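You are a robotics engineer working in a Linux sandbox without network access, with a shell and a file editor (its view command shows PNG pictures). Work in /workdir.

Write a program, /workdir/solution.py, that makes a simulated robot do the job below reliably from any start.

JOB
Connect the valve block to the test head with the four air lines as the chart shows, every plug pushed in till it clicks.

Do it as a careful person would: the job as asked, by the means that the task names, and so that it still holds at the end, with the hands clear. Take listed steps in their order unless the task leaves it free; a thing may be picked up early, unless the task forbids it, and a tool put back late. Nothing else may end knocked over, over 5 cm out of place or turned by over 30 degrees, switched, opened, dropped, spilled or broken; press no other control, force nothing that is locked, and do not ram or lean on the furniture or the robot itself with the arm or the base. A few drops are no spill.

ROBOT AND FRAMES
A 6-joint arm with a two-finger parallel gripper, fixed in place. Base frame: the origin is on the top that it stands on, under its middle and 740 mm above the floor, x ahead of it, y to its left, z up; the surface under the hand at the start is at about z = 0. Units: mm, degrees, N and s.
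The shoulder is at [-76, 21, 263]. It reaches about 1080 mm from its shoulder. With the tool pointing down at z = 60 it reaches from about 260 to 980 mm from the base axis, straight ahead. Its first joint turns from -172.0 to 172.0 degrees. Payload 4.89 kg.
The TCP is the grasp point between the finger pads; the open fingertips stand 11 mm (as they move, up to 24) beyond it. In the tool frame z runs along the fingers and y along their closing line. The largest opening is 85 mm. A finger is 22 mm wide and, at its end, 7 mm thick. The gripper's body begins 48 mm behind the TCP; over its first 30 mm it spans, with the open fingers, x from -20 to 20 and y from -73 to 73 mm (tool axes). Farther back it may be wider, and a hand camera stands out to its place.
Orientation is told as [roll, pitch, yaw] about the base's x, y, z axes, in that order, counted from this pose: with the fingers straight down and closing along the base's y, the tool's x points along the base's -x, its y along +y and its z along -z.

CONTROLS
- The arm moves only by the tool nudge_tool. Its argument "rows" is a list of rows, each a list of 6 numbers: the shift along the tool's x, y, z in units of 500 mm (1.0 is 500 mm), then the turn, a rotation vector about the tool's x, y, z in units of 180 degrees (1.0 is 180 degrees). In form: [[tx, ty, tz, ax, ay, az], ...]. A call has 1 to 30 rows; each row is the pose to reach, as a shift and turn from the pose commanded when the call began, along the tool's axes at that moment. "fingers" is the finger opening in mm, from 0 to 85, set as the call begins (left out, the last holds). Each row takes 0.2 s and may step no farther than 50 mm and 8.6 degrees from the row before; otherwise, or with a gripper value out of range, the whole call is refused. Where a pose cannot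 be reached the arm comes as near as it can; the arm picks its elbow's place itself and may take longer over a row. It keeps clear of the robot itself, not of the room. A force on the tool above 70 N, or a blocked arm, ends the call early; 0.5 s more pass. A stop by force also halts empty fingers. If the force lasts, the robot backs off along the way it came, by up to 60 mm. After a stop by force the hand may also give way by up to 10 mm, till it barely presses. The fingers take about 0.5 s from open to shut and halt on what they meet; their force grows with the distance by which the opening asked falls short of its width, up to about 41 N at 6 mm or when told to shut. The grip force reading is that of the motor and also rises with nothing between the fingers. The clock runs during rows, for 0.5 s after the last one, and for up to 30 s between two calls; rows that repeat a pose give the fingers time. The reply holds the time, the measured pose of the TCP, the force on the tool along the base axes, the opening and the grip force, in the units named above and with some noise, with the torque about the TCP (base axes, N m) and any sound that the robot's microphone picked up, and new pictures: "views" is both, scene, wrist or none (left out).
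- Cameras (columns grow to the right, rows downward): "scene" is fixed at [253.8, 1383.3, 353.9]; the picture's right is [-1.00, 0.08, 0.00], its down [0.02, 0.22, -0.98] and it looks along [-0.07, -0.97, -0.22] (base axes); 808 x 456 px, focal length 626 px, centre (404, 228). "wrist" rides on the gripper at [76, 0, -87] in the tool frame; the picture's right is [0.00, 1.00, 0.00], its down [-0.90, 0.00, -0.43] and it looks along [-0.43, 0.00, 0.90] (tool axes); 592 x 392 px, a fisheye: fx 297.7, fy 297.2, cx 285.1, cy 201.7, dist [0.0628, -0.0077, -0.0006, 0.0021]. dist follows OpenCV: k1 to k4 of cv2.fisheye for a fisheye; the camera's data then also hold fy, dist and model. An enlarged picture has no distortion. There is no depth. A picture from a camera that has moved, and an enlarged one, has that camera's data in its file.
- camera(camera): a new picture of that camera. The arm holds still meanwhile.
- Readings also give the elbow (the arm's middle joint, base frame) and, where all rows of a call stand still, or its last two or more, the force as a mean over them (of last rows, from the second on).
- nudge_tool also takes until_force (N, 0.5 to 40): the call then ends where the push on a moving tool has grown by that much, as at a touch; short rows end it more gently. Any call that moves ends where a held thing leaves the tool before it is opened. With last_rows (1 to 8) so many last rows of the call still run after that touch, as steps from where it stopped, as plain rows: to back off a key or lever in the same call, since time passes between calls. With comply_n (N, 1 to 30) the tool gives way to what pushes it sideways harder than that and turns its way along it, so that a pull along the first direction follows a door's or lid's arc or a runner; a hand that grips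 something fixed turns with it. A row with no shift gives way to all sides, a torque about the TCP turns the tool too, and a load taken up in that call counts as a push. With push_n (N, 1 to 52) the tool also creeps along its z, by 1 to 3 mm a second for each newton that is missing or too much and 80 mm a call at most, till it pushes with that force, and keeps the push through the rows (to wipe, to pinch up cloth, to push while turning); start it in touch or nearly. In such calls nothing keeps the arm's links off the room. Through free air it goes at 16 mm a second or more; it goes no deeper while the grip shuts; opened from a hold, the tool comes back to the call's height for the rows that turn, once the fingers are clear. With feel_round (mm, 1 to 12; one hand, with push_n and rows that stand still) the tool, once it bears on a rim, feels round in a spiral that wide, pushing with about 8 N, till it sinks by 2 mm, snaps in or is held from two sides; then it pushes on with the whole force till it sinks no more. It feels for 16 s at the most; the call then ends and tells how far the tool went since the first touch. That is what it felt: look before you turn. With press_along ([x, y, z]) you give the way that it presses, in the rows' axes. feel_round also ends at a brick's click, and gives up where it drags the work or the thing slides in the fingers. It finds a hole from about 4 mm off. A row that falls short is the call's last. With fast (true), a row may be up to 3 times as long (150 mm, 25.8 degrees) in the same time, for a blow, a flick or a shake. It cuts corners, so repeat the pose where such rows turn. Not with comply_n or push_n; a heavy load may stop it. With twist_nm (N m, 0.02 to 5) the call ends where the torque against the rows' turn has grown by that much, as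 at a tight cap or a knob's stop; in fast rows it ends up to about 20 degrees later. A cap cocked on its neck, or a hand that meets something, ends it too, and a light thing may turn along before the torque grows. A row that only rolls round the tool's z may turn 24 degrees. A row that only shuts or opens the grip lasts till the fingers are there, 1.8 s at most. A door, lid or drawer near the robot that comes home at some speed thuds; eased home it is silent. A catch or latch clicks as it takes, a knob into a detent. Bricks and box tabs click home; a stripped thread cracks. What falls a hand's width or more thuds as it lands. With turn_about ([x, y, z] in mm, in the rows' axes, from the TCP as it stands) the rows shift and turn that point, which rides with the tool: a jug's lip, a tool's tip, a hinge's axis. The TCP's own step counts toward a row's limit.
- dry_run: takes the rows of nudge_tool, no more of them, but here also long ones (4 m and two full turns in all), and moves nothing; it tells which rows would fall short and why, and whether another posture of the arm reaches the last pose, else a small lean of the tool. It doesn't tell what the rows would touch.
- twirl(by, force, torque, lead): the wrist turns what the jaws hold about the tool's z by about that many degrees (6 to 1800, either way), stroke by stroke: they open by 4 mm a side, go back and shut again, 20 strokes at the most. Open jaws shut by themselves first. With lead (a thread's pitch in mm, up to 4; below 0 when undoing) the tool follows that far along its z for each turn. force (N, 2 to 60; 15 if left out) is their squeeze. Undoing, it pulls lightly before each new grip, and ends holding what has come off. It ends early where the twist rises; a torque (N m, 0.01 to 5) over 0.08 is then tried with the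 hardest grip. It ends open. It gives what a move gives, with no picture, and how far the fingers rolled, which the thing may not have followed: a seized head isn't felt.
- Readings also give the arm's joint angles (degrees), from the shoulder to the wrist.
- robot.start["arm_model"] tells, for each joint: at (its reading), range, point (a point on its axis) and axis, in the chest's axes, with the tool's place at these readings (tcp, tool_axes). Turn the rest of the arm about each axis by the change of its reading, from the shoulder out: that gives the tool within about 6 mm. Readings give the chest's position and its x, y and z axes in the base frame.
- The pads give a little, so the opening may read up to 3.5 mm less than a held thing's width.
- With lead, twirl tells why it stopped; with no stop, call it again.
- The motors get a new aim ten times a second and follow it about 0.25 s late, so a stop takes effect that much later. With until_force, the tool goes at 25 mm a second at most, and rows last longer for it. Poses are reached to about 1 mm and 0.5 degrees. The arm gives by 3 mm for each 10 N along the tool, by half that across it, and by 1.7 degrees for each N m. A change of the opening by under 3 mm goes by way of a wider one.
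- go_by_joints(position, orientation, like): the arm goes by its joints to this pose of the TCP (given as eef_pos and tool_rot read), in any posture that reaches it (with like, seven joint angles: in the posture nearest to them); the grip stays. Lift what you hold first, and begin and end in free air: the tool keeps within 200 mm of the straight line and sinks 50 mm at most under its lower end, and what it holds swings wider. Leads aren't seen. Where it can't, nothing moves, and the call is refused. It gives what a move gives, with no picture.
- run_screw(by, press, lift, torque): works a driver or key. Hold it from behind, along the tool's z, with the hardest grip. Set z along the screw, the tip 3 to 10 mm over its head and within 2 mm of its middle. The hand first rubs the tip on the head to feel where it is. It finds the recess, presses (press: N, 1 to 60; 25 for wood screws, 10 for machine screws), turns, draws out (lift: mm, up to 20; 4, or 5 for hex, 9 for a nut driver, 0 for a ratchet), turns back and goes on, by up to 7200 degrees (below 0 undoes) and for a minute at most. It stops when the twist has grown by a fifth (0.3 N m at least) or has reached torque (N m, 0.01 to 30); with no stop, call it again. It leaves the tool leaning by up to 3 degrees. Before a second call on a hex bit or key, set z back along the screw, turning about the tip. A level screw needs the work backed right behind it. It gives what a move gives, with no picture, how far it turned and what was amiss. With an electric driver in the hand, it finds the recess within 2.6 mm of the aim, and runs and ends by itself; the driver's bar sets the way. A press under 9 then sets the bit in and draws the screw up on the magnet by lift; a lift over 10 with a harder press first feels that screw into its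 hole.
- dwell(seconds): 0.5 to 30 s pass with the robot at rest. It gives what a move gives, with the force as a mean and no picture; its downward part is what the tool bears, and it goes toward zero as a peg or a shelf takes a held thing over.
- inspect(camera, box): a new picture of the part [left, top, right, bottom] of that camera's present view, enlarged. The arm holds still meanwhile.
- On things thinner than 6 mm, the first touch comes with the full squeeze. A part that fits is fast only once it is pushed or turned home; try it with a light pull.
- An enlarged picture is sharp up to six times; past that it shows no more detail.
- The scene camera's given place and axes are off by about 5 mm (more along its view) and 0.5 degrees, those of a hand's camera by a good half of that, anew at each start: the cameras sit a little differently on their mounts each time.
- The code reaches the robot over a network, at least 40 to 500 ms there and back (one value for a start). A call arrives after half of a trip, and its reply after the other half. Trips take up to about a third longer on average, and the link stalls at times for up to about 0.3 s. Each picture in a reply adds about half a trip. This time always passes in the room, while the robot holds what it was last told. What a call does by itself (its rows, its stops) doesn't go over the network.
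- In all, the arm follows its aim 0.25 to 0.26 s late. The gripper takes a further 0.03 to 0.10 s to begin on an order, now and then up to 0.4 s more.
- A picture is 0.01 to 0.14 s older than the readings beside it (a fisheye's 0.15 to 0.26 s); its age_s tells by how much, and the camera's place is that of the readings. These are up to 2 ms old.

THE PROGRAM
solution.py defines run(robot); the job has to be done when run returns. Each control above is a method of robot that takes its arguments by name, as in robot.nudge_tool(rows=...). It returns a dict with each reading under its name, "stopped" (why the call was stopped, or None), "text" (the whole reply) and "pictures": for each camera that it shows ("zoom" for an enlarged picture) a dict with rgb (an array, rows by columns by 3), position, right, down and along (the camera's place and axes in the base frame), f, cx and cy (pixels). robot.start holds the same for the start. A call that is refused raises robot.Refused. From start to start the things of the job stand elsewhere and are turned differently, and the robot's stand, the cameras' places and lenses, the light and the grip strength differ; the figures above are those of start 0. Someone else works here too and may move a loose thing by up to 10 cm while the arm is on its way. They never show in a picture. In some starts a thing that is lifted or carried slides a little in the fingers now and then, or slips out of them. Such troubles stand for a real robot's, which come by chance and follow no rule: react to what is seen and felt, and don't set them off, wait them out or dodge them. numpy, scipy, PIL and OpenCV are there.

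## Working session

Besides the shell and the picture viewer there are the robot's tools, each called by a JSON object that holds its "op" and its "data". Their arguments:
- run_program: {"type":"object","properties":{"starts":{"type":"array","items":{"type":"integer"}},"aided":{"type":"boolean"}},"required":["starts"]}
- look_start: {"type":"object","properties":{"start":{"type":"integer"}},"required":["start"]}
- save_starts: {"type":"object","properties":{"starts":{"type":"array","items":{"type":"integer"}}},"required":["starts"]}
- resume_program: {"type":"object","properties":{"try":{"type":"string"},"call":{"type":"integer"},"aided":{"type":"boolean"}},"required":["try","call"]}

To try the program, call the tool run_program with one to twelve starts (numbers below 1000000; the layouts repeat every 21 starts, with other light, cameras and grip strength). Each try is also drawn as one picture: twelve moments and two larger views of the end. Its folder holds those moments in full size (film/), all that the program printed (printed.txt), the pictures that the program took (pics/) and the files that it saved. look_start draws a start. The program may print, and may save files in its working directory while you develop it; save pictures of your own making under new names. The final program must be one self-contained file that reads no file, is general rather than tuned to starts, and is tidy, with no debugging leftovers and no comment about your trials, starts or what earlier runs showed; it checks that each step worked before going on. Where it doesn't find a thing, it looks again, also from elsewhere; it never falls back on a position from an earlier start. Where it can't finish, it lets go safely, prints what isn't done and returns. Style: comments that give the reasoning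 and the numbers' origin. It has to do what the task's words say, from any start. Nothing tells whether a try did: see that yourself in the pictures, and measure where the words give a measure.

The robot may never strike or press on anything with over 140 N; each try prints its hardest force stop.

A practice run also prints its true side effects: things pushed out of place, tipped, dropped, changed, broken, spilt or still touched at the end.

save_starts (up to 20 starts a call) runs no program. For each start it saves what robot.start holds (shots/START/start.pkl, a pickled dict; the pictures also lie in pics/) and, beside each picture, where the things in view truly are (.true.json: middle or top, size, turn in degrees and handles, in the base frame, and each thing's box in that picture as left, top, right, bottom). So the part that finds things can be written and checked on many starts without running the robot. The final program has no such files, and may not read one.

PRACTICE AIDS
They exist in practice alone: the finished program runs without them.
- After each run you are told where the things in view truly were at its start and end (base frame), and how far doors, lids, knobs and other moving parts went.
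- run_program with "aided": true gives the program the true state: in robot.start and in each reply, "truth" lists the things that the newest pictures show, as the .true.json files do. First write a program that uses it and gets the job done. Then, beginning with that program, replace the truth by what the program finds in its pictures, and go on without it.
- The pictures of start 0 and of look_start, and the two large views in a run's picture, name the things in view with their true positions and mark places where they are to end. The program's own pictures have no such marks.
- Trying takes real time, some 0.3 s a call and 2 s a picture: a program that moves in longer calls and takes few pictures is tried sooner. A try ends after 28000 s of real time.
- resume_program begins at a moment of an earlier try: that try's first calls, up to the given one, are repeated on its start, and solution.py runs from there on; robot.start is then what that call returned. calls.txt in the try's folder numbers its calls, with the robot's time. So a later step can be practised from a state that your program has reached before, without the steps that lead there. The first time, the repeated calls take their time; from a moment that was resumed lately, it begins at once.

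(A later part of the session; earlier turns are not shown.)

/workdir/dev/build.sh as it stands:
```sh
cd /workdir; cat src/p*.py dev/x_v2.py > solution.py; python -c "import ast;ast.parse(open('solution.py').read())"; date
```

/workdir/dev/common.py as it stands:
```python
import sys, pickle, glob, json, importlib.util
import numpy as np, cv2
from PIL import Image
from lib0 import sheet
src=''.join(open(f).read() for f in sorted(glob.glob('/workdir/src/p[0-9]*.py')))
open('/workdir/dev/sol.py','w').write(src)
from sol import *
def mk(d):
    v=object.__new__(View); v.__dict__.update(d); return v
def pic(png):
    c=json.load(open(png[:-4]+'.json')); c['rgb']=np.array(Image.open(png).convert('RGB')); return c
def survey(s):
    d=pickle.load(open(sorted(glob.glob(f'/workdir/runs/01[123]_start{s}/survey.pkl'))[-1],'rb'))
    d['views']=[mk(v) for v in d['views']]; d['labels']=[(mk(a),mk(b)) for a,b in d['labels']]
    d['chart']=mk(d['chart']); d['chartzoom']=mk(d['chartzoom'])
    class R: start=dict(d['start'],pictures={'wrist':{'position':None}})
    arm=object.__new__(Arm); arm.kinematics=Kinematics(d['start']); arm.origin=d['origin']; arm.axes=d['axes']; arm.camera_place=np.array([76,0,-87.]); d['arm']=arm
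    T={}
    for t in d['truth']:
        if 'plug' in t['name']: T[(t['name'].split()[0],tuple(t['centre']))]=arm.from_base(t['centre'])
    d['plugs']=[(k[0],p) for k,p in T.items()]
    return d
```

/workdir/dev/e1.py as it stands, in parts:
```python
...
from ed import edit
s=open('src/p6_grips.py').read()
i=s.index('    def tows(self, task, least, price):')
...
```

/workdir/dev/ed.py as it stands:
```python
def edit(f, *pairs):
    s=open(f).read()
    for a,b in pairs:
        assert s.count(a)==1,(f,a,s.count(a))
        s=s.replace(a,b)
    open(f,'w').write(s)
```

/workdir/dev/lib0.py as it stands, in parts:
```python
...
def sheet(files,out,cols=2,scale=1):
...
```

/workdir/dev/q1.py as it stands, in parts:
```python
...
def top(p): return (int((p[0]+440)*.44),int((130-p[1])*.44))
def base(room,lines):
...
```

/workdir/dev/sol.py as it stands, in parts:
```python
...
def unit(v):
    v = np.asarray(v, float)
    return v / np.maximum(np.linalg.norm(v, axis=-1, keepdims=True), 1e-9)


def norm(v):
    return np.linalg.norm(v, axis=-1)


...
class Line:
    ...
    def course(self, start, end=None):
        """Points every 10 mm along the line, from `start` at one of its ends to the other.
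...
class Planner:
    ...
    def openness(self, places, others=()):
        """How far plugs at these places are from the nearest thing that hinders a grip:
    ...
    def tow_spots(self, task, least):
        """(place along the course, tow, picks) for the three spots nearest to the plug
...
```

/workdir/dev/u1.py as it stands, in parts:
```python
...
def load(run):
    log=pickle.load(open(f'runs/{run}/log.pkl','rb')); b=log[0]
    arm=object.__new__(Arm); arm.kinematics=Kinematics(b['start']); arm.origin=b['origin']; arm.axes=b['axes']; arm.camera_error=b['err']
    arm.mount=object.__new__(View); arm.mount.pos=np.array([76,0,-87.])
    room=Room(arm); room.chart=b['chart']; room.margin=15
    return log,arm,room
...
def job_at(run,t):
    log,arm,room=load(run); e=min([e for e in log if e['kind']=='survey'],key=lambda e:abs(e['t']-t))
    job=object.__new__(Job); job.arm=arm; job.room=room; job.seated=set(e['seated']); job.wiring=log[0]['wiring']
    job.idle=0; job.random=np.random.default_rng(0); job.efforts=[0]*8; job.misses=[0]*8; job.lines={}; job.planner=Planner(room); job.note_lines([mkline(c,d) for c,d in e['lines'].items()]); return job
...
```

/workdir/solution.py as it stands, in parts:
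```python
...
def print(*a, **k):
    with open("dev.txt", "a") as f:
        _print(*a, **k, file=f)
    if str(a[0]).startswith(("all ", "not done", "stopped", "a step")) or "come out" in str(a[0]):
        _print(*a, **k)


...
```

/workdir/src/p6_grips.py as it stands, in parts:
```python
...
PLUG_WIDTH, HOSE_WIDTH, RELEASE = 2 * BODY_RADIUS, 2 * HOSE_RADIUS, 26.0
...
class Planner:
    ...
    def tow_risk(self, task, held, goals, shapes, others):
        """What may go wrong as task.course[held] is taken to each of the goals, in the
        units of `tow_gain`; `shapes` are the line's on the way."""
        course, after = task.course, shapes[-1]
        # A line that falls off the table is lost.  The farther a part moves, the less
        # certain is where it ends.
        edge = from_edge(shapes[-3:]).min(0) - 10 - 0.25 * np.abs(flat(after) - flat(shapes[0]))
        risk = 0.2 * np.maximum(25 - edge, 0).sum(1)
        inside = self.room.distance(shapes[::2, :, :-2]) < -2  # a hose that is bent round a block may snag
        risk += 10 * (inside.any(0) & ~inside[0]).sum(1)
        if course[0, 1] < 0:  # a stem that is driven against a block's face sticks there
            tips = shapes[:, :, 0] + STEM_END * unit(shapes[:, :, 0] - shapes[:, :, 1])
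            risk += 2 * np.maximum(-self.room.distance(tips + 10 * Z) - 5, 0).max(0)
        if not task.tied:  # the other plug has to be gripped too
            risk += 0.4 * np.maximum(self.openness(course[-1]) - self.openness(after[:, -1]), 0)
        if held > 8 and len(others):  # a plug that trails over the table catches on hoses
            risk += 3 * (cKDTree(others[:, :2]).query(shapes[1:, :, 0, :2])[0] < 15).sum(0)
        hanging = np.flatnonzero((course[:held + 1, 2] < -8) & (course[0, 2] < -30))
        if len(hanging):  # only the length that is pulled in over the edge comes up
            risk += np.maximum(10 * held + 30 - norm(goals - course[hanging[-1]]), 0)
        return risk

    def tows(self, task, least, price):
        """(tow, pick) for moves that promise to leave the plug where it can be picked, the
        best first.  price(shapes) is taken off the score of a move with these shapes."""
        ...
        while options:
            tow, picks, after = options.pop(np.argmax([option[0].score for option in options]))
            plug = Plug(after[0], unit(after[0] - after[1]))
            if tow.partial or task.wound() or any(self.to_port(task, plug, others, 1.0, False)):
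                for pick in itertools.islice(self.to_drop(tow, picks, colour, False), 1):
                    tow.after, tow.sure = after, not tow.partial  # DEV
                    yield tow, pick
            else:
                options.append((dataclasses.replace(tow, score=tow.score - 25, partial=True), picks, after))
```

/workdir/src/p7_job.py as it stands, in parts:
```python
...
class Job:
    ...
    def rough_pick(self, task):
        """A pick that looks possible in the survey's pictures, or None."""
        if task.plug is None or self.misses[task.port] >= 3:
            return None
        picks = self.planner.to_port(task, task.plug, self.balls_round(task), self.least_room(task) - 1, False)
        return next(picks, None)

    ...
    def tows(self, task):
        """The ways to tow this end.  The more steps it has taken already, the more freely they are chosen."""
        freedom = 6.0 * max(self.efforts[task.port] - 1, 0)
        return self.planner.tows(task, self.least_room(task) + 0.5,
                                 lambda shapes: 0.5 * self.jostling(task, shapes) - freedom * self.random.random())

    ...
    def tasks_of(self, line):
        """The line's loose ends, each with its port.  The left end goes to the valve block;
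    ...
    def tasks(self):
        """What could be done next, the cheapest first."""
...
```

View /workdir/dev/a.png

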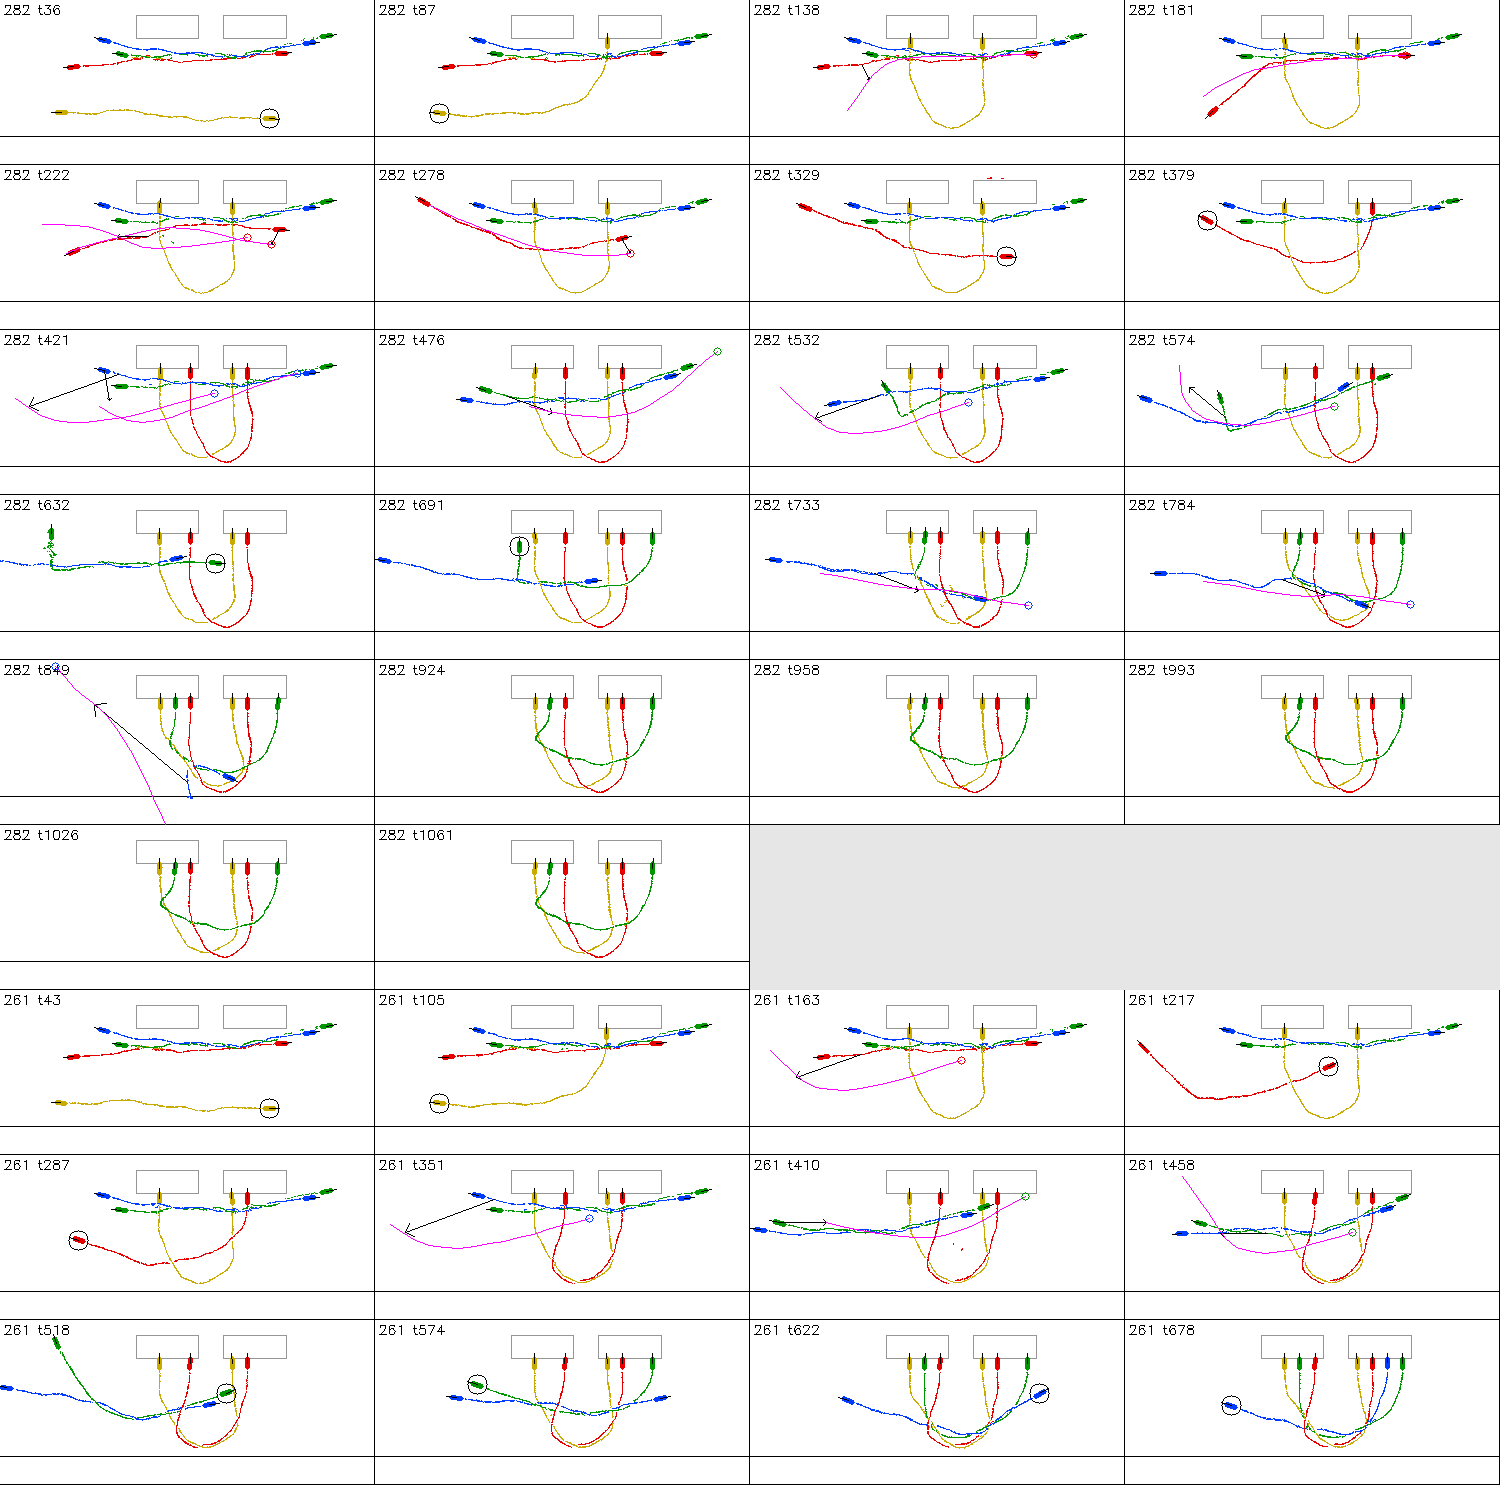

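```bash
cd /workdir && cat > dev/w14.py <<'EOF'
from u1 import *
import sys
np.set_printoptions(precision=0,suppress=True,linewidth=170)
rows=[]
for f in sorted(glob.glob('runs/03[36]*/log.pkl')+glob.glob('runs/04[479]*/log.pkl')+glob.glob('runs/05*/log.pkl')):
    run=f.split('/')[1]; log=pickle.load(open(f,'rb'))
    for i,e in enumerate(log):
        if e['kind']=='survey': S=e
        if e['kind']=='tow' and i+1<len(log) and log[i+1]['kind']=='survey':
            N=log[i+1]; c=e['colour']; course=e['course']
            if c not in N['lines']: continue
            k=norm(course-e['at']).argmin()
            ax=unit(course[0]-course[3]); move=e['after'][0]-course[0]; move[2]=0
            tang=unit(course[max(k-2,0)]-course[min(k+2,55)])
            push=e['shift']@tang
            others=np.concatenate([p for cc,(p,_) in S['lines'].items() if cc!=c]); low=others[others[:,2]<16]
            path=course[0]+np.linspace(0,1,20)[:,None]*move
            near=(cKDTree(low[:,:2]).query(path[:,:2])[0]<12).sum()
            pl=[m for m,a in N['lines'][c][1]]
            err=min([norm((m-e['after'][0])[:2]) for m in pl],default=-1)
            pts=N['lines'][c][0]; shape=cKDTree(e['after'][:,:2]).query(pts[:,:2])[0].max()
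            rows.append((push,k,run,int(run.split('start')[1])%21,round(S['t']),c,e['tied'],round(move@ax),near,round(err),round(shape),round(pts[:,1].min())))
rows.sort(key=lambda r:r[0])
print(len(rows))
for r in rows:
    if r[1]>=9 and r[0]>20: print(round(r[0]),*r[1:])
for name,sel in (('near',lambda r:r[1]<9),('far pull',lambda r:r[1]>=9 and r[0]<-20),('far side',lambda r:r[1]>=9 and abs(r[0])<=20),('far push free',lambda r:r[1]>=9 and r[0]>20 and r[8]==0),('far push cross',lambda r:r[1]>=9 and r[0]>20 and r[8]>0)):
    E=np.array([r[9] for r in rows if sel(r)]); print(name,len(E),np.percentile(E,[25,50,75,90]))
EOF
python dev/w14.py
```

```text
209
22 15 049_start273 0 405 blue False 7 2 14 24 -155
25 15 049_start252 0 377 blue False -2 4 10 42 -122
26 29 047_start211 1 636 red True 107 0 181 96 -217
27 19 047_start211 1 723 red True -81 5 207 166 -200
27 23 049_start267 15 445 blue False 19 0 44 45 -166
29 21 047_start212 2 220 blue False 7 0 38 97 -135
29 27 047_start211 1 678 red True -54 5 193 169 -226
30 13 044_start111 6 149 red False 15 4 12 23 -134
31 55 049_start282 9 421 blue False -33 20 9 57 -98
35 11 044_start113 8 83 green False 38 6 13 32 -144
36 11 033_start29 8 88 green False 40 6 20 45 -151
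37 11 047_start239 8 93 green False 38 6 11 23 -143
41 11 047_start219 9 706 green True 27 0 58 64 -198
44 19 033_start41 20 418 green True 57 1 69 72 -218
44 15 047_start218 8 106 green False 2 6 3 36 -156
44 15 033_start28 7 37 green False 39 0 27 34 -131
45 9 047_start248 17 190 yellow False 45 0 1 20 -215
49 19 033_start38 17 1282 yellow False 8 6 -1 75 -224
72 13 033_start35 14 32 green False 63 0 42 44 -129
76 11 033_start39 18 153 red True 70 7 7 83 -142
78 17 047_start211 1 797 red True -13 0 215 129 -195
79 27 047_start239 8 525 yellow True 50 0 53 72 -196
109 23 049_start282 9 784 blue False 122 6 151 99 -264
117 29 049_start282 9 733 blue False 129 11 112 100 -192
121 55 049_start261 9 410 green False 112 0 5 22 -115
124 49 049_start282 9 476 green False 88 0 107 85 -128
164 55 044_start107 2 34 green False 158 7 33 54 -89
167 55 047_start212 2 32 green False 157 7 14 22 -87
168 43 033_start29 8 29 yellow False 171 0 3 24 -98
170 47 044_start113 8 30 yellow False 170 0 8 30 -93
171 47 047_start218 8 36 yellow False 165 0 22 34 -98
171 47 047_start239 8 29 yellow False 168 0 3 29 -90
180 11 036_start17 17 185 yellow False 168 0 12 26 -186
near 58 [ 3.  6. 14. 38.]
far pull 79 [ 12.  44.  86. 138.]
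far side 39 [12. 24. 54. 92.]
far push free 16 [  7.  32.  54. 144.]
far push cross 17 [ 10.  14.  69. 168.]
```

```bash
cd /workdir && grep -n "def from_edge" -A6 src/*.py; grep -n "TABLE" src/p1_base.py src/p2_room.py | head; cat dev/q1.py | head -30; cat > dev/w15.py <<'EOF'
from u1 import *
import sys
np.set_printoptions(precision=0,suppress=True,linewidth=170)
run=sys.argv[1]
for t in map(float,sys.argv[2:]):
    job=job_at(run,t); T=job.tasks(); print(t,[(x.line.colour[0],x.port,round(c)) for c,x in job.dev_costs])
    for task in T[:2]:
        print(' ',task.line.colour,task.port,task.course[0],'open',job.planner.openness(task.course[0]).round(),'pick',job.rough_pick(task) is not None,[k for k,_,_ in job.planner.tow_spots(task,0)])
        for tow,pick in itertools.islice(job.tows(task),7):
            print('    ',tow.thing.middle,tow.shift[:2],int(tow.spin),round(tow.score),tow.partial,tow.after[0][:2],tow.after[-1][:2])
EOF
python dev/w15.py 049_start282 138 421 476 733 784 849
```

```text
src/p2_room.py:55:def from_edge(places):
src/p2_room.py-56-    """How far places are inside the table's open edges."""
src/p2_room.py-57-    x, y = places[..., 0], places[..., 1]
src/p2_room.py-58-    return np.minimum(y - TABLE_FRONT, np.minimum(x - TABLE_LEFT, TABLE_RIGHT - x))
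src/p2_room.py-59-
src/p2_room.py-60-
src/p2_room.py-61-def over_table(p, R, gap):
src/p2_room.py:16:TABLE_FRONT, TABLE_LEFT, TABLE_RIGHT = -258.0, -430.0, 760.0
src/p2_room.py:17:TABLE = np.array([[TABLE_LEFT - 20, TABLE_RIGHT + 40, TABLE_FRONT - 4, 500, -90, 0]])  # with its apron
src/p2_room.py:58:    return np.minimum(y - TABLE_FRONT, np.minimum(x - TABLE_LEFT, TABLE_RIGHT - x))
src/p2_room.py:63:    return box_distance(p + hand_points(round(gap)) @ R.T, TABLE).min()
from m2 import *
import sol
L=pickle.load(open('dev/lines.pkl','rb'))
def top(p): return (int((p[0]+440)*.44),int((130-p[1])*.44))
def base(room,lines):
    im=np.full((200,500,3),255,np.uint8); arm=room.arm
    for b in BLOCKS[[0,1]]: cv2.rectangle(im,top((b[0],b[2],0)),top((b[1],b[3],0)),(150,150,150))
    cv2.line(im,top((-430,-258)),top((700,-258)),(0,0,0)); cv2.line(im,top((-430,-258)),top((-430,130)),(0,0,0))
    j=arm.from_base(arm.kinematics.shoulder); cv2.circle(im,top(j),3,(0,0,0),-1); cv2.circle(im,top(j),int(260*.44),(220,220,220))
    for c,l in lines.items():
        for p in l.points: cv2.circle(im,top(p),0,RGB[c],-1)
        for p in l.plugs: cv2.line(im,top(p.middle-13*p.axis),top(p.middle+13*p.axis),RGB[c],4); cv2.line(im,top(p.middle),top(p.middle+26*p.axis),(0,0,0),1)
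    im[-1]=0; im[:,-1]=0
    return im
def draw_tow(im,tow,c):
    cv2.arrowedLine(im,top(tow.thing.middle),top(tow.thing.middle+tow.shift),(0,0,0),1)
    cv2.polylines(im,[np.array([top(a) for a in tow.after])],False,(255,0,255),1); cv2.circle(im,top(tow.after[0]),4,RGB[c],1)
def mkjob(s):
    d=survey(s); arm=d['arm']; room=Room(arm); room.chart=(C[s][0],C[s][1],CHART_BOX); room.margin=15
    job=object.__new__(Job); job.arm=arm; job.room=room; job.seated=set(); job.wiring={'red': (3, 5), 'green': (2, 7), 'yellow': (1, 4), 'blue': (0, 6)}
    job.idle=0; job.random=np.random.default_rng(0); job.efforts=[0]*8; job.misses=[0]*8; job.lines={}
    job.planner=Planner(room); job.note_lines(L[s].values()); return job
if __name__=='__main__':
  ims=[]
  for s in (map(int,sys.argv[1:]) if len(sys.argv)>1 else range(21)):
    t=time.time(); job=mkjob(s); t0=time.time()-t; t=time.time(); T=job.tasks(); t1=time.time()-t; t=time.time(); out=[]; im=base(job.room,job.lines)
    first=True
    for task in T[:4]:
        pk=job.rough_pick(task); c=task.line.colour
        out.append(f"{c[0]}{task.port}:"+('-' if pk is None else f"{hand_angles(pk.grip[1])[1]:.0f}/{pk.room:.1f}"))
138.0 [('r', 3, 452), ('r', 5, 35), ('g', 2, 298), ('g', 7, 190), ('b', 0, 203), ('b', 6, 126)]
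  red 5 [362. -40.   7.] open -17.0 pick False [45, 49, 55]
     [-87. -69.   4.] [ 23. -39.] 60 -73 True [367. -42.] [-124. -192.]
     [-87. -69.   4.] [-169.  -62.] -60 -75 False [179. -86.] [-326.  -56.]
     [-186.  -76.    7.] [  8. -44.] 0 -76 True [367. -40.] [-179. -121.]
     [-126.  -72.    4.] [  8. -44.] 0 -76 True [367. -40.] [-178. -122.]
     [-87. -69.   4.] [  8. -44.] 0 -76 True [367. -39.] [-178. -123.]
     [-126.  -72.    4.] [  8. -44.] 30 -77 True [363. -41.] [-169. -148.]
     [-87. -69.   4.] [ 34. -29.] 60 -78 True [375. -44.] [-107. -184.]
  blue 6 [435. -13.   9.] open -76.0 pick False [51, 55]
     [-69. -16.   4.] [-235.  -86.] -60 -80 False [160. -90.] [-344.  -78.]
     [-69. -16.   4.] [  22. -123.] 0 -99 True [440.  -9.] [ -86. -135.]
     [-69. -16.   4.] [ 14. -79.] -30 -100 True [427. -11.] [-96. -82.]
     [-105.   -6.    7.] [ 40. -69.] -60 -101 True [434. -10.] [-90. -94.]
     [-69. -16.   4.] [ 40. -69.] -60 -101 True [426. -11.] [-81. -73.]
     [-105.   -6.    7.] [  8. -44.] -30 -103 True [433. -13.] [-105.  -58.]
     [-105.   -6.    7.] [  22. -123.] -30 -105 True [428. -10.] [ -94. -142.]
421.0 [('g', 2, 251), ('g', 7, 356), ('b', 0, 169), ('b', 6, 168)]
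  blue 6 [435. -13.   9.] open -76.0 pick False [51, 55]
     [-68. -16.   4.] [-235.  -86.] -30 -71 False [185. -67.] [-339.  -81.]
     [-68. -16.   4.] [-235.  -86.] -60 -94 True [159. -89.] [-343.  -76.]
     [-68. -16.   4.] [-14. -79.] -60 -97 True [370. -24.] [-129.  -76.]
     [-106.   -7.    7.] [ 14. -79.] -60 -98 True [402. -14.] [-117. -102.]
     [-68. -16.   4.] [ -63. -108.] -30 -100 True [344. -28.] [-171. -109.]
     [-68. -16.   4.] [-40. -69.] -60 -100 True [347. -31.] [-152.  -63.]
     [-106.   -7.    7.] [ -22. -123.] -30 -100 True [384. -15.] [-137. -140.]
  blue 0 [-106.   -7.    7.] open 15.0 pick True [0, 27]
     [-106.   -7.    7.] [-14. -79.] 0 33 False [-121.  -87.] [420. -13.]
     [-106.   -7.    7.] [-42.  15.] 0 33 False [-148.    9.] [396. -21.]
     [-106.   -7.    7.] [ -8. -44.] -30 31 False [-121.  -58.] [416. -13.]
     [-106.   -7.    7.] [-40. -69.] 0 30 False [-147.  -77.] [396. -16.]
     [-106.   -7.    7.] [-23. -39.] -30 29 False [-135.  -52.] [402. -15.]
     [-106.   -7.    7.] [-75.  27.] 0 26 False [-181.   21.] [363. -23.]
     [-106.   -7.    7.] [-23. -39.] 0 25 False [-129.  -46.] [416. -16.]
476.0 [('g', 2, 143), ('g', 7, 142), ('b', 0, 245), ('b', 6, 191)]
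  green 7 [442.   3.   7.] open -93.0 pick False [49, 55]
     [-31. -74.   4.] [117. -43.] 0 -62 True [522.  43.] [  28. -102.]
     [-89. -58.   7.] [117. -43.] 0 -65 True [523.  44.] [  28. -102.]
     [-89. -58.   7.] [169. -62.] 0 -72 True [550.  63.] [  80. -121.]
     [-31. -74.   4.] [235. -86.] 0 -74 True [569.  87.] [ 145. -145.]
     [-89. -58.   7.] [235. -86.] 0 -76 True [573.  89.] [ 145. -145.]
     [-31. -74.   4.] [117. -43.] -30 -77 True [489.  36.] [ 41. -76.]
     [-31. -74.   4.] [ 40. -69.] 0 -78 True [460.  17.] [ -50. -130.]
  green 2 [-89. -58.   7.] open 36.0 pick True [0, 5]
     [-89. -58.   7.] [-117.   43.] 0 34 False [-206.  -16.] [340. -26.]
     [-89. -58.   7.] [-96.  80.] 0 34 False [-185.   22.] [360. -23.]
     [-89. -58.   7.] [-117.  -43.] 0 33 False [-207. -102.] [334. -28.]
     [-89. -58.   7.] [-96. -80.] 0 33 False [-185. -140.] [347. -25.]
     [-40. -72.   4.] [-96.  80.] 0 32 False [-185.   22.] [360. -23.]
     [-40. -72.   4.] [-117.   43.] 0 32 False [-207.  -16.] [340. -26.]
     [-40. -72.   4.] [-117.  -43.] 0 31 False [-207. -103.] [331. -31.]
733.0 [('b', 0, 151), ('b', 6, 16)]
  blue 6 [ 226. -172.    3.] open 40.0 pick False [21, 25, 29, 55]
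     [ -53. -108.    4.] [117. -43.] 0 16 False [ 354. -190.] [-194. -106.]
     [  28. -107.    7.] [125.   0.] 0 13 False [ 355. -169.] [-189.  -82.]
     [  28. -107.    7.] [-45.   0.] 30 8 False [ 194. -112.] [-352.  -70.]
     [ -11. -102.    4.] [-61. -51.] 60 7 False [173. -84.] [-329.  -76.]
     [ -11. -102.    4.] [320.   0.] 0 7 False [ 547. -178.] [  5. -93.]
     [ -11. -102.    4.] [-42.  15.] 30 7 False [ 193. -118.] [-348.  -79.]
     [  28. -107.    7.] [-42.  15.] 30 7 False [ 196. -102.] [-352.  -74.]
  blue 0 [-312.  -72.    2.] open 34.0 pick False [0, 5, 9, 33]
     [-312.  -72.    2.] [45.  0.] 0 38 False [-268.  -72.] [ 274. -183.]
     [-312.  -72.    2.] [42. 15.] 0 38 False [-270.  -56.] [ 268. -184.]
     [-312.  -72.    2.] [34. 29.] 0 38 False [-278.  -42.] [ 258. -182.]
     [-312.  -72.    2.] [23. 39.] 0 38 False [-290.  -32.] [ 244. -178.]
     [-312.  -72.    2.] [ 8. 44.] 0 38 False [-304.  -27.] [ 230. -174.]
     [-312.  -72.    2.] [ 42. -15.] 0 38 False [-270.  -87.] [ 274. -181.]
     [-312.  -72.    2.] [ 23. -39.] 0 38 False [-290. -111.] [ 255. -177.]
784.0 [('b', 0, 113), ('b', 6, 3)]
  blue 6 [ 242. -188.    7.] open 40.0 pick False [9, 23, 27, 55]
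     [  31. -122.    4.] [180.   0.] 0 19 False [ 427. -174.] [-113. -120.]
     [ 161. -157.   12.] [250.   0.] 0 19 False [ 492. -188.] [ -46. -114.]
     [  31. -122.    4.] [117. -43.] 0 19 False [ 371. -189.] [-173. -127.]
     [ 161. -157.   12.] [250.   0.] 30 18 False [ 497. -147.] [ -50. -135.]
     [  -9. -137.    4.] [180.   0.] 0 17 False [ 428. -169.] [-110. -142.]
     [  -9. -137.    4.] [117. -43.] 0 17 False [ 372. -174.] [-170. -150.]
     [  -9. -137.    4.] [ 75. -27.] -30 16 False [ 331. -200.] [-211. -116.]
  blue 0 [-287. -106.    7.] open 40.0 pick True [0, 5, 9, 45]
     [-287. -106.    7.] [45.  0.] 0 38 False [-242. -106.] [ 294. -196.]
     [-287. -106.    7.] [42. 15.] 0 38 False [-245.  -90.] [ 290. -197.]
     [-287. -106.    7.] [34. 29.] 0 38 False [-253.  -77.] [ 280. -196.]
     [-287. -106.    7.] [23. 39.] 0 38 False [-265.  -66.] [ 267. -192.]
     [-287. -106.    7.] [ 8. 44.] 0 38 False [-279.  -61.] [ 252. -188.]
     [-287. -106.    7.] [-8. 44.] 0 38 False [-294.  -61.] [ 238. -185.]
     [-287. -106.    7.] [ 34. -29.] 0 38 False [-253. -135.] [ 286. -192.]
849.0 [('b', 0, 58), ('b', 6, -68)]
  blue 6 [ 221. -210.    9.] open 38.0 pick False [15]
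     [ 114. -222.    4.] [-245.  206.] 60 -221 False [-233.   84.] [  73. -378.]
     [ 114. -222.    4.] [-245.  206.] 30 -258 False [-138.  133.] [  57. -387.]
     [ 114. -222.    4.] [-192.  161.] 60 -286 False [-173.   45.] [  93. -439.]
     [ 114. -222.    4.] [-301.  109.] 60 -293 False [-281.   -6.] [  63. -446.]
     [ 114. -222.    4.] [-245.  206.] -60 -298 True [ 9. -2.] [ -23. -400.]
     [ 114. -222.    4.] [-245.  206.] 0 -310 True [-51. 106.] [  22. -406.]
     [ 114. -222.    4.] [301. 109.] -60 -311 False [537. -37.] [ 133. -421.]
  blue 0 [  67. -283. -355.] open -35.0 pick False [37]
     [ 121. -254.    0.] [-245.  206.] 60 -284 False [  81. -371.] [-206.  104.]
     [ 121. -254.    0.] [-245.  206.] 30 -327 False [  46. -397.] [-110.  122.]
     [ 121. -254.    0.] [-245.  206.] 0 -337 False [  11. -411.] [12. -2.]
     [ 121. -254.    0.] [-245.  206.] -60 -343 False [ -46. -402.] [37. -3.]
     [ 121. -254.    0.] [-245.  206.] -30 -343 False [ -17. -410.] [28. -6.]
     [ 121. -254.    0.] [-301.  109.] 60 -369 False [  63. -442.] [-283.   -8.]
     [ 121. -254.    0.] [-192.  161.] 60 -391 False [ 101. -433.] [-174.   45.]
```

```bash
cd /workdir && cat > dev/w16.py <<'EOF'
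# first tow chosen in each logged tow state -> pickle (name in argv)
from u1 import *
import sys
from multiprocessing import Pool
def one(a):
    run,t,c,c0=a
    job=job_at(run,t)
    T=min(job.tasks_of(job.lines[c]),key=lambda x:norm(x.course[0]-c0))
    tw=next(job.tows(T),(None,))[0]
    return (run,round(t),c,T.port),None if tw is None else (tw.thing.middle,tw.shift,tw.spin,tw.score,tw.partial,tw.after)
A=[]
for f in sorted(glob.glob('runs/04[479]*/log.pkl')+glob.glob('runs/05*/log.pkl')):
    run=f.split('/')[1]; log=pickle.load(open(f,'rb')); last=None
    for e in log:
        if e['kind']=='survey': S=e
        if e['kind']=='tow' and S is not last: A.append((run,S['t'],e['colour'],e['course'][0])); last=S
with Pool(2) as p: R=dict(p.map(one,A))
pickle.dump(R,open(f'dev/tows_{sys.argv[1]}.pkl','wb')); print(len(R))
EOF
cat > dev/w17.py <<'EOF'
from u1 import *
from q1 import base,top
import sys
np.set_printoptions(precision=0,suppress=True,linewidth=170)
a,b=(pickle.load(open(f'dev/tows_{n}.pkl','rb')) for n in sys.argv[1:3]); ims=[]
for k in a:
    if k not in b: continue
    x,y=a[k],b[k]
    if (x is None)!=(y is None) or (x is not None and norm(x[5][0]-y[5][0])>25):
        job=job_at(k[0],k[1]); im=base(job.room,job.lines)
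        for z,col in ((x,(170,170,170)),(y,(255,0,255))):
            if z is None: continue
            cv2.arrowedLine(im,top(z[0]),top(z[0]+z[1]),tuple(int(c*.6) for c in col),1); cv2.polylines(im,[np.array([top(p) for p in z[5]])],False,col,1); cv2.circle(im,top(z[5][0]),4,col,1)
        s=int(k[0].split('start')[1])
        cv2.putText(im,f"{s} L{s%21} t{k[1]} {k[2]}{k[3]} {x and round(x[3])} -> {y and round(y[3])}",(3,14),0,.45,(0,0,0)); ims.append(im)
print(len(ims),'of',len(a)); sheet(ims[:27],'dev/a.png',3)
EOF
export OMP_NUM_THREADS=1 OPENBLAS_NUM_THREADS=1; time python dev/w16.py old
python - <<'EOF'
import sys; sys.path.insert(0,'dev')
from ed import edit
edit('src/p6_grips.py',
('''        if held > 8 and len(others):  # a plug that trails over the table catches on hoses
            risk += 3 * (cKDTree(others[:, :2]).query(shapes[1:, :, 0, :2])[0] < 15).sum(0)
''','''        if held > 8 and len(others):
            # A plug that trails over the table catches on hoses.  A hose that is pushed along
            # buckles if its plug does so, or if other hoses lie across it.
            tree = cKDTree(others[:, :2])
            catches = (tree.query(shapes[1:, :, 0, :2])[0] < 15).sum(0)
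            hindered = (catches > 0) | (tree.query(course[:held, :2])[0] < 7).any()
            pushed = np.maximum((after[:, 0] - course[0]) @ unit(course[0] - course[3]), 0)
            risk += 3 * catches + 0.4 * pushed * hindered
'''),
('''            else:
                options.append((dataclasses.replace(tow, score=tow.score - 25, partial=True), picks, after))
''','''            else:  # a second tow will be needed, and the same one again if the plug has hardly moved
                penalty = 25 + max(40 - norm(after[0] - course[0]), 0)
                options.append((dataclasses.replace(tow, score=tow.score - penalty, partial=True), picks, after))
'''))
EOF
time python dev/w16.py new; python dev/w17.py old new
```

```text
164
164
20 of 164
real	2m36.478s
user	4m56.517s
sys	0m0.757s

real	2m36.240s
user	4m56.383s
sys	0m0.648s
```

View /workdir/dev/a.png

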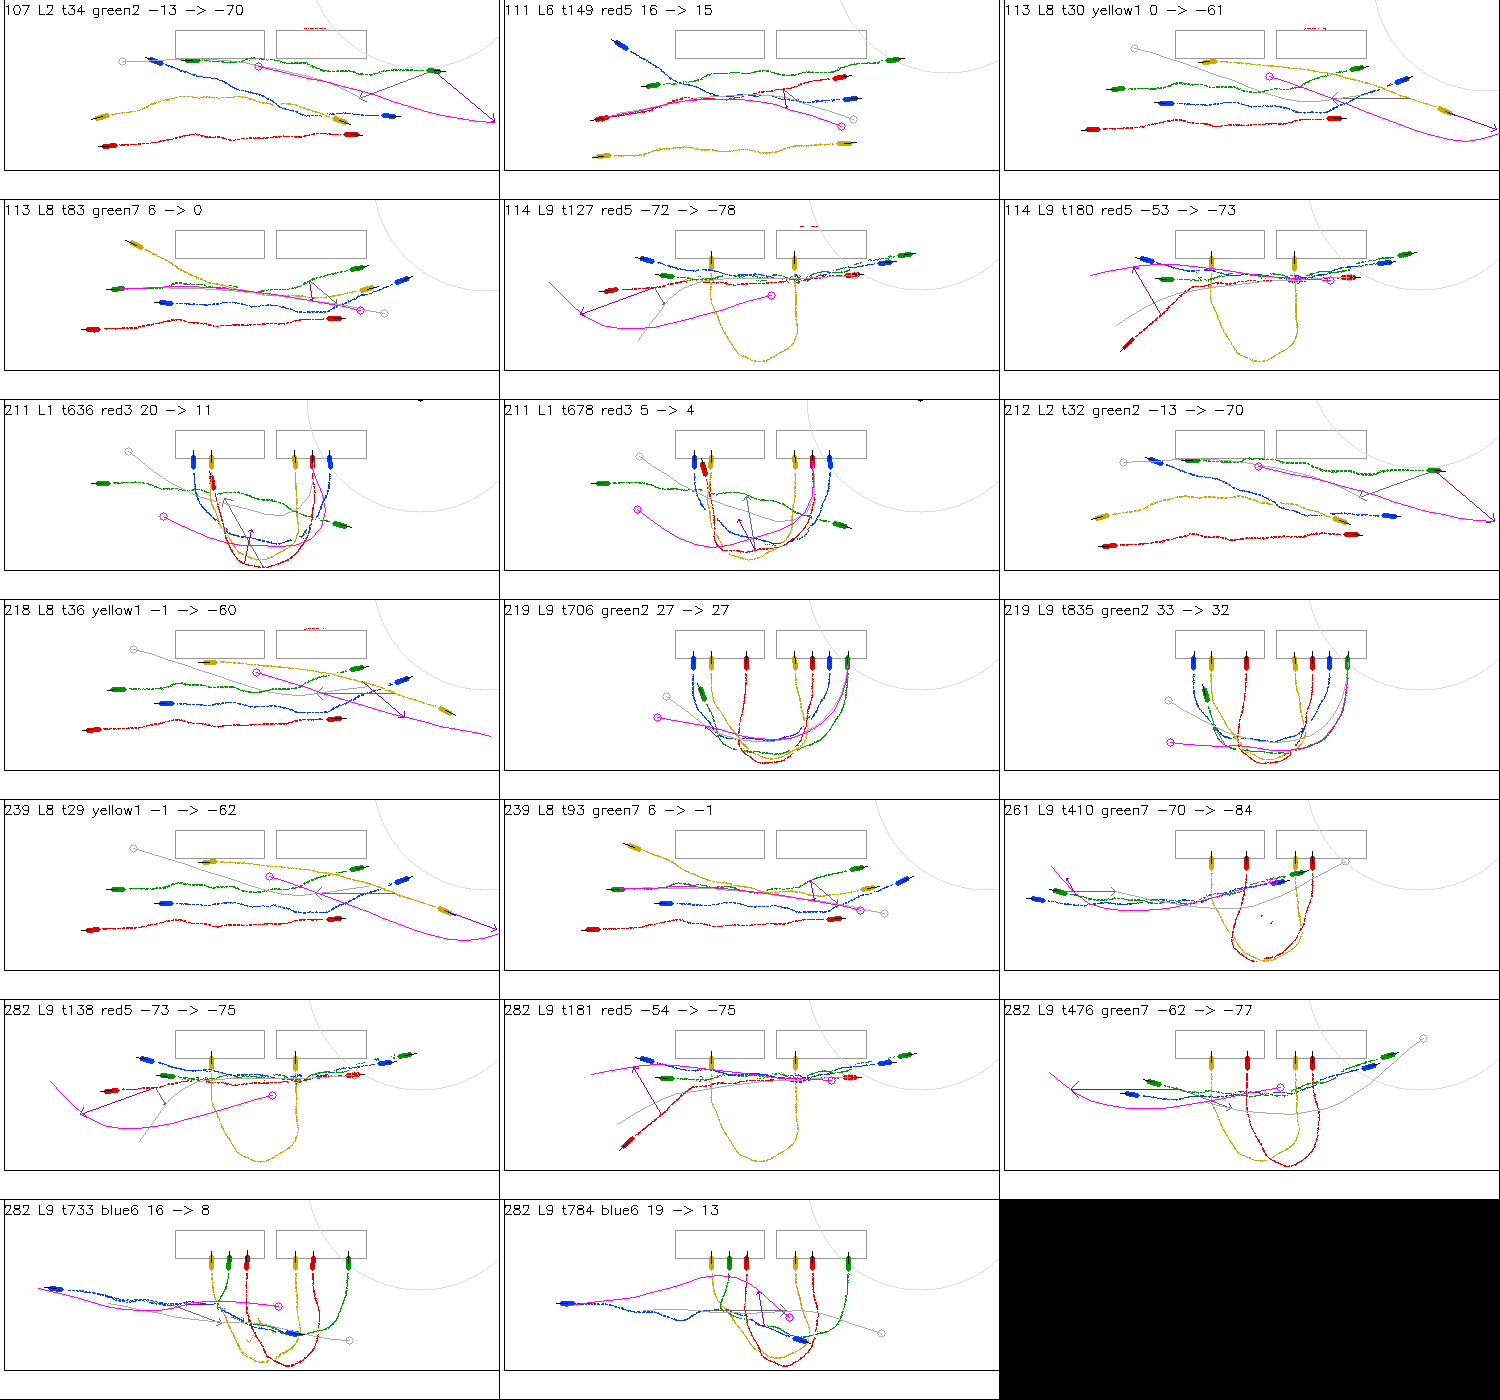

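```bash
cd /workdir && export OMP_NUM_THREADS=1 OPENBLAS_NUM_THREADS=1; python - <<'EOF'
import sys; sys.path.insert(0,'dev')
from ed import edit
edit('src/p6_grips.py',
('''            # A plug that trails over the table catches on hoses.  A hose that is pushed along
            # buckles if its plug does so, or if other hoses lie across it.
            tree = cKDTree(others[:, :2])
            catches = (tree.query(shapes[1:, :, 0, :2])[0] < 15).sum(0)
            hindered = (catches > 0) | (tree.query(course[:held, :2])[0] < 7).any()
            pushed = np.maximum((after[:, 0] - course[0]) @ unit(course[0] - course[3]), 0)
            risk += 3 * catches + 0.4 * pushed * hindered
''','''            # A plug that trails over the table catches on hoses.
            risk += 3 * (cKDTree(others[:, :2]).query(shapes[1:, :, 0, :2])[0] < 15).sum(0)
            # A hose that is pushed along buckles if another one lies on it.
            if cKDTree(others[:, :3]).query(course[:held] + HOSE_WIDTH * Z)[0].min() < 4:
                risk += 0.4 * np.maximum((after[:, 0] - course[0]) @ unit(course[0] - course[3]), 0)
'''))
EOF
time python dev/w16.py new; python dev/w17.py old new
```

```text
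164
7 of 164
real	2m22.722s
user	4m29.422s
sys	0m0.592s
```

View /workdir/dev/a.png

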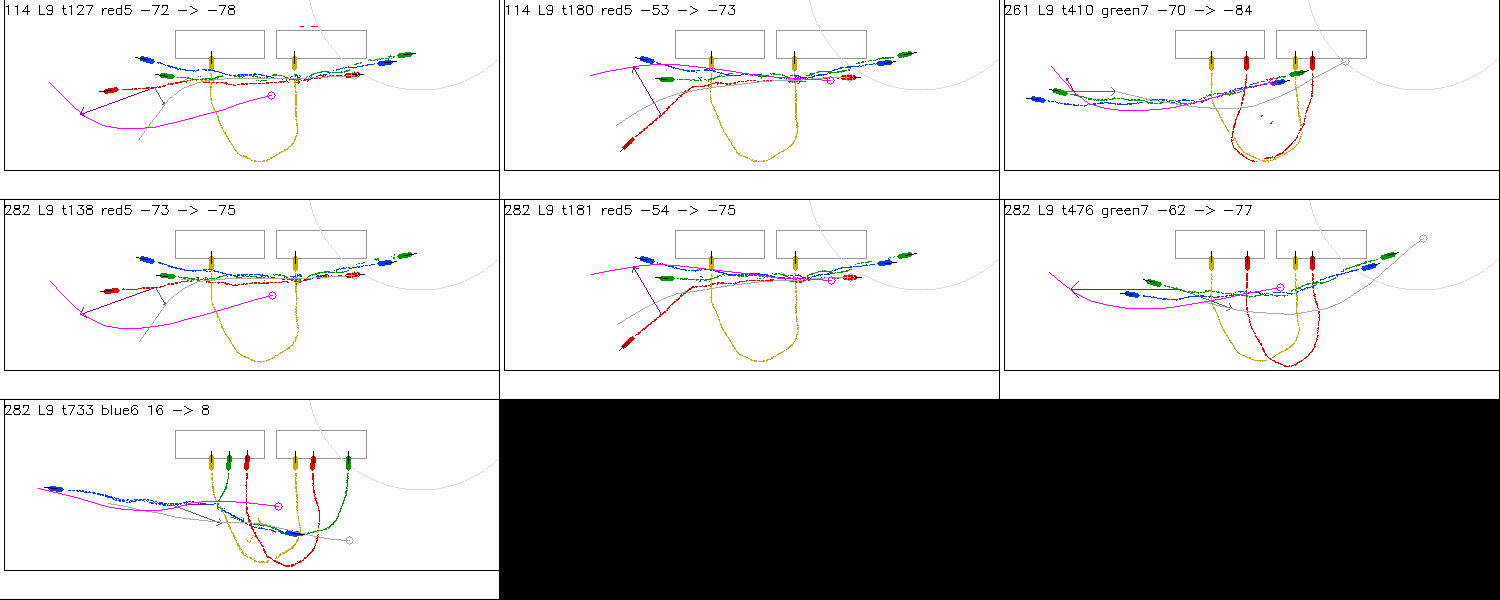

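```bash
cd /workdir && sh dev/build.sh
```

```text
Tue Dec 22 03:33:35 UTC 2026
```

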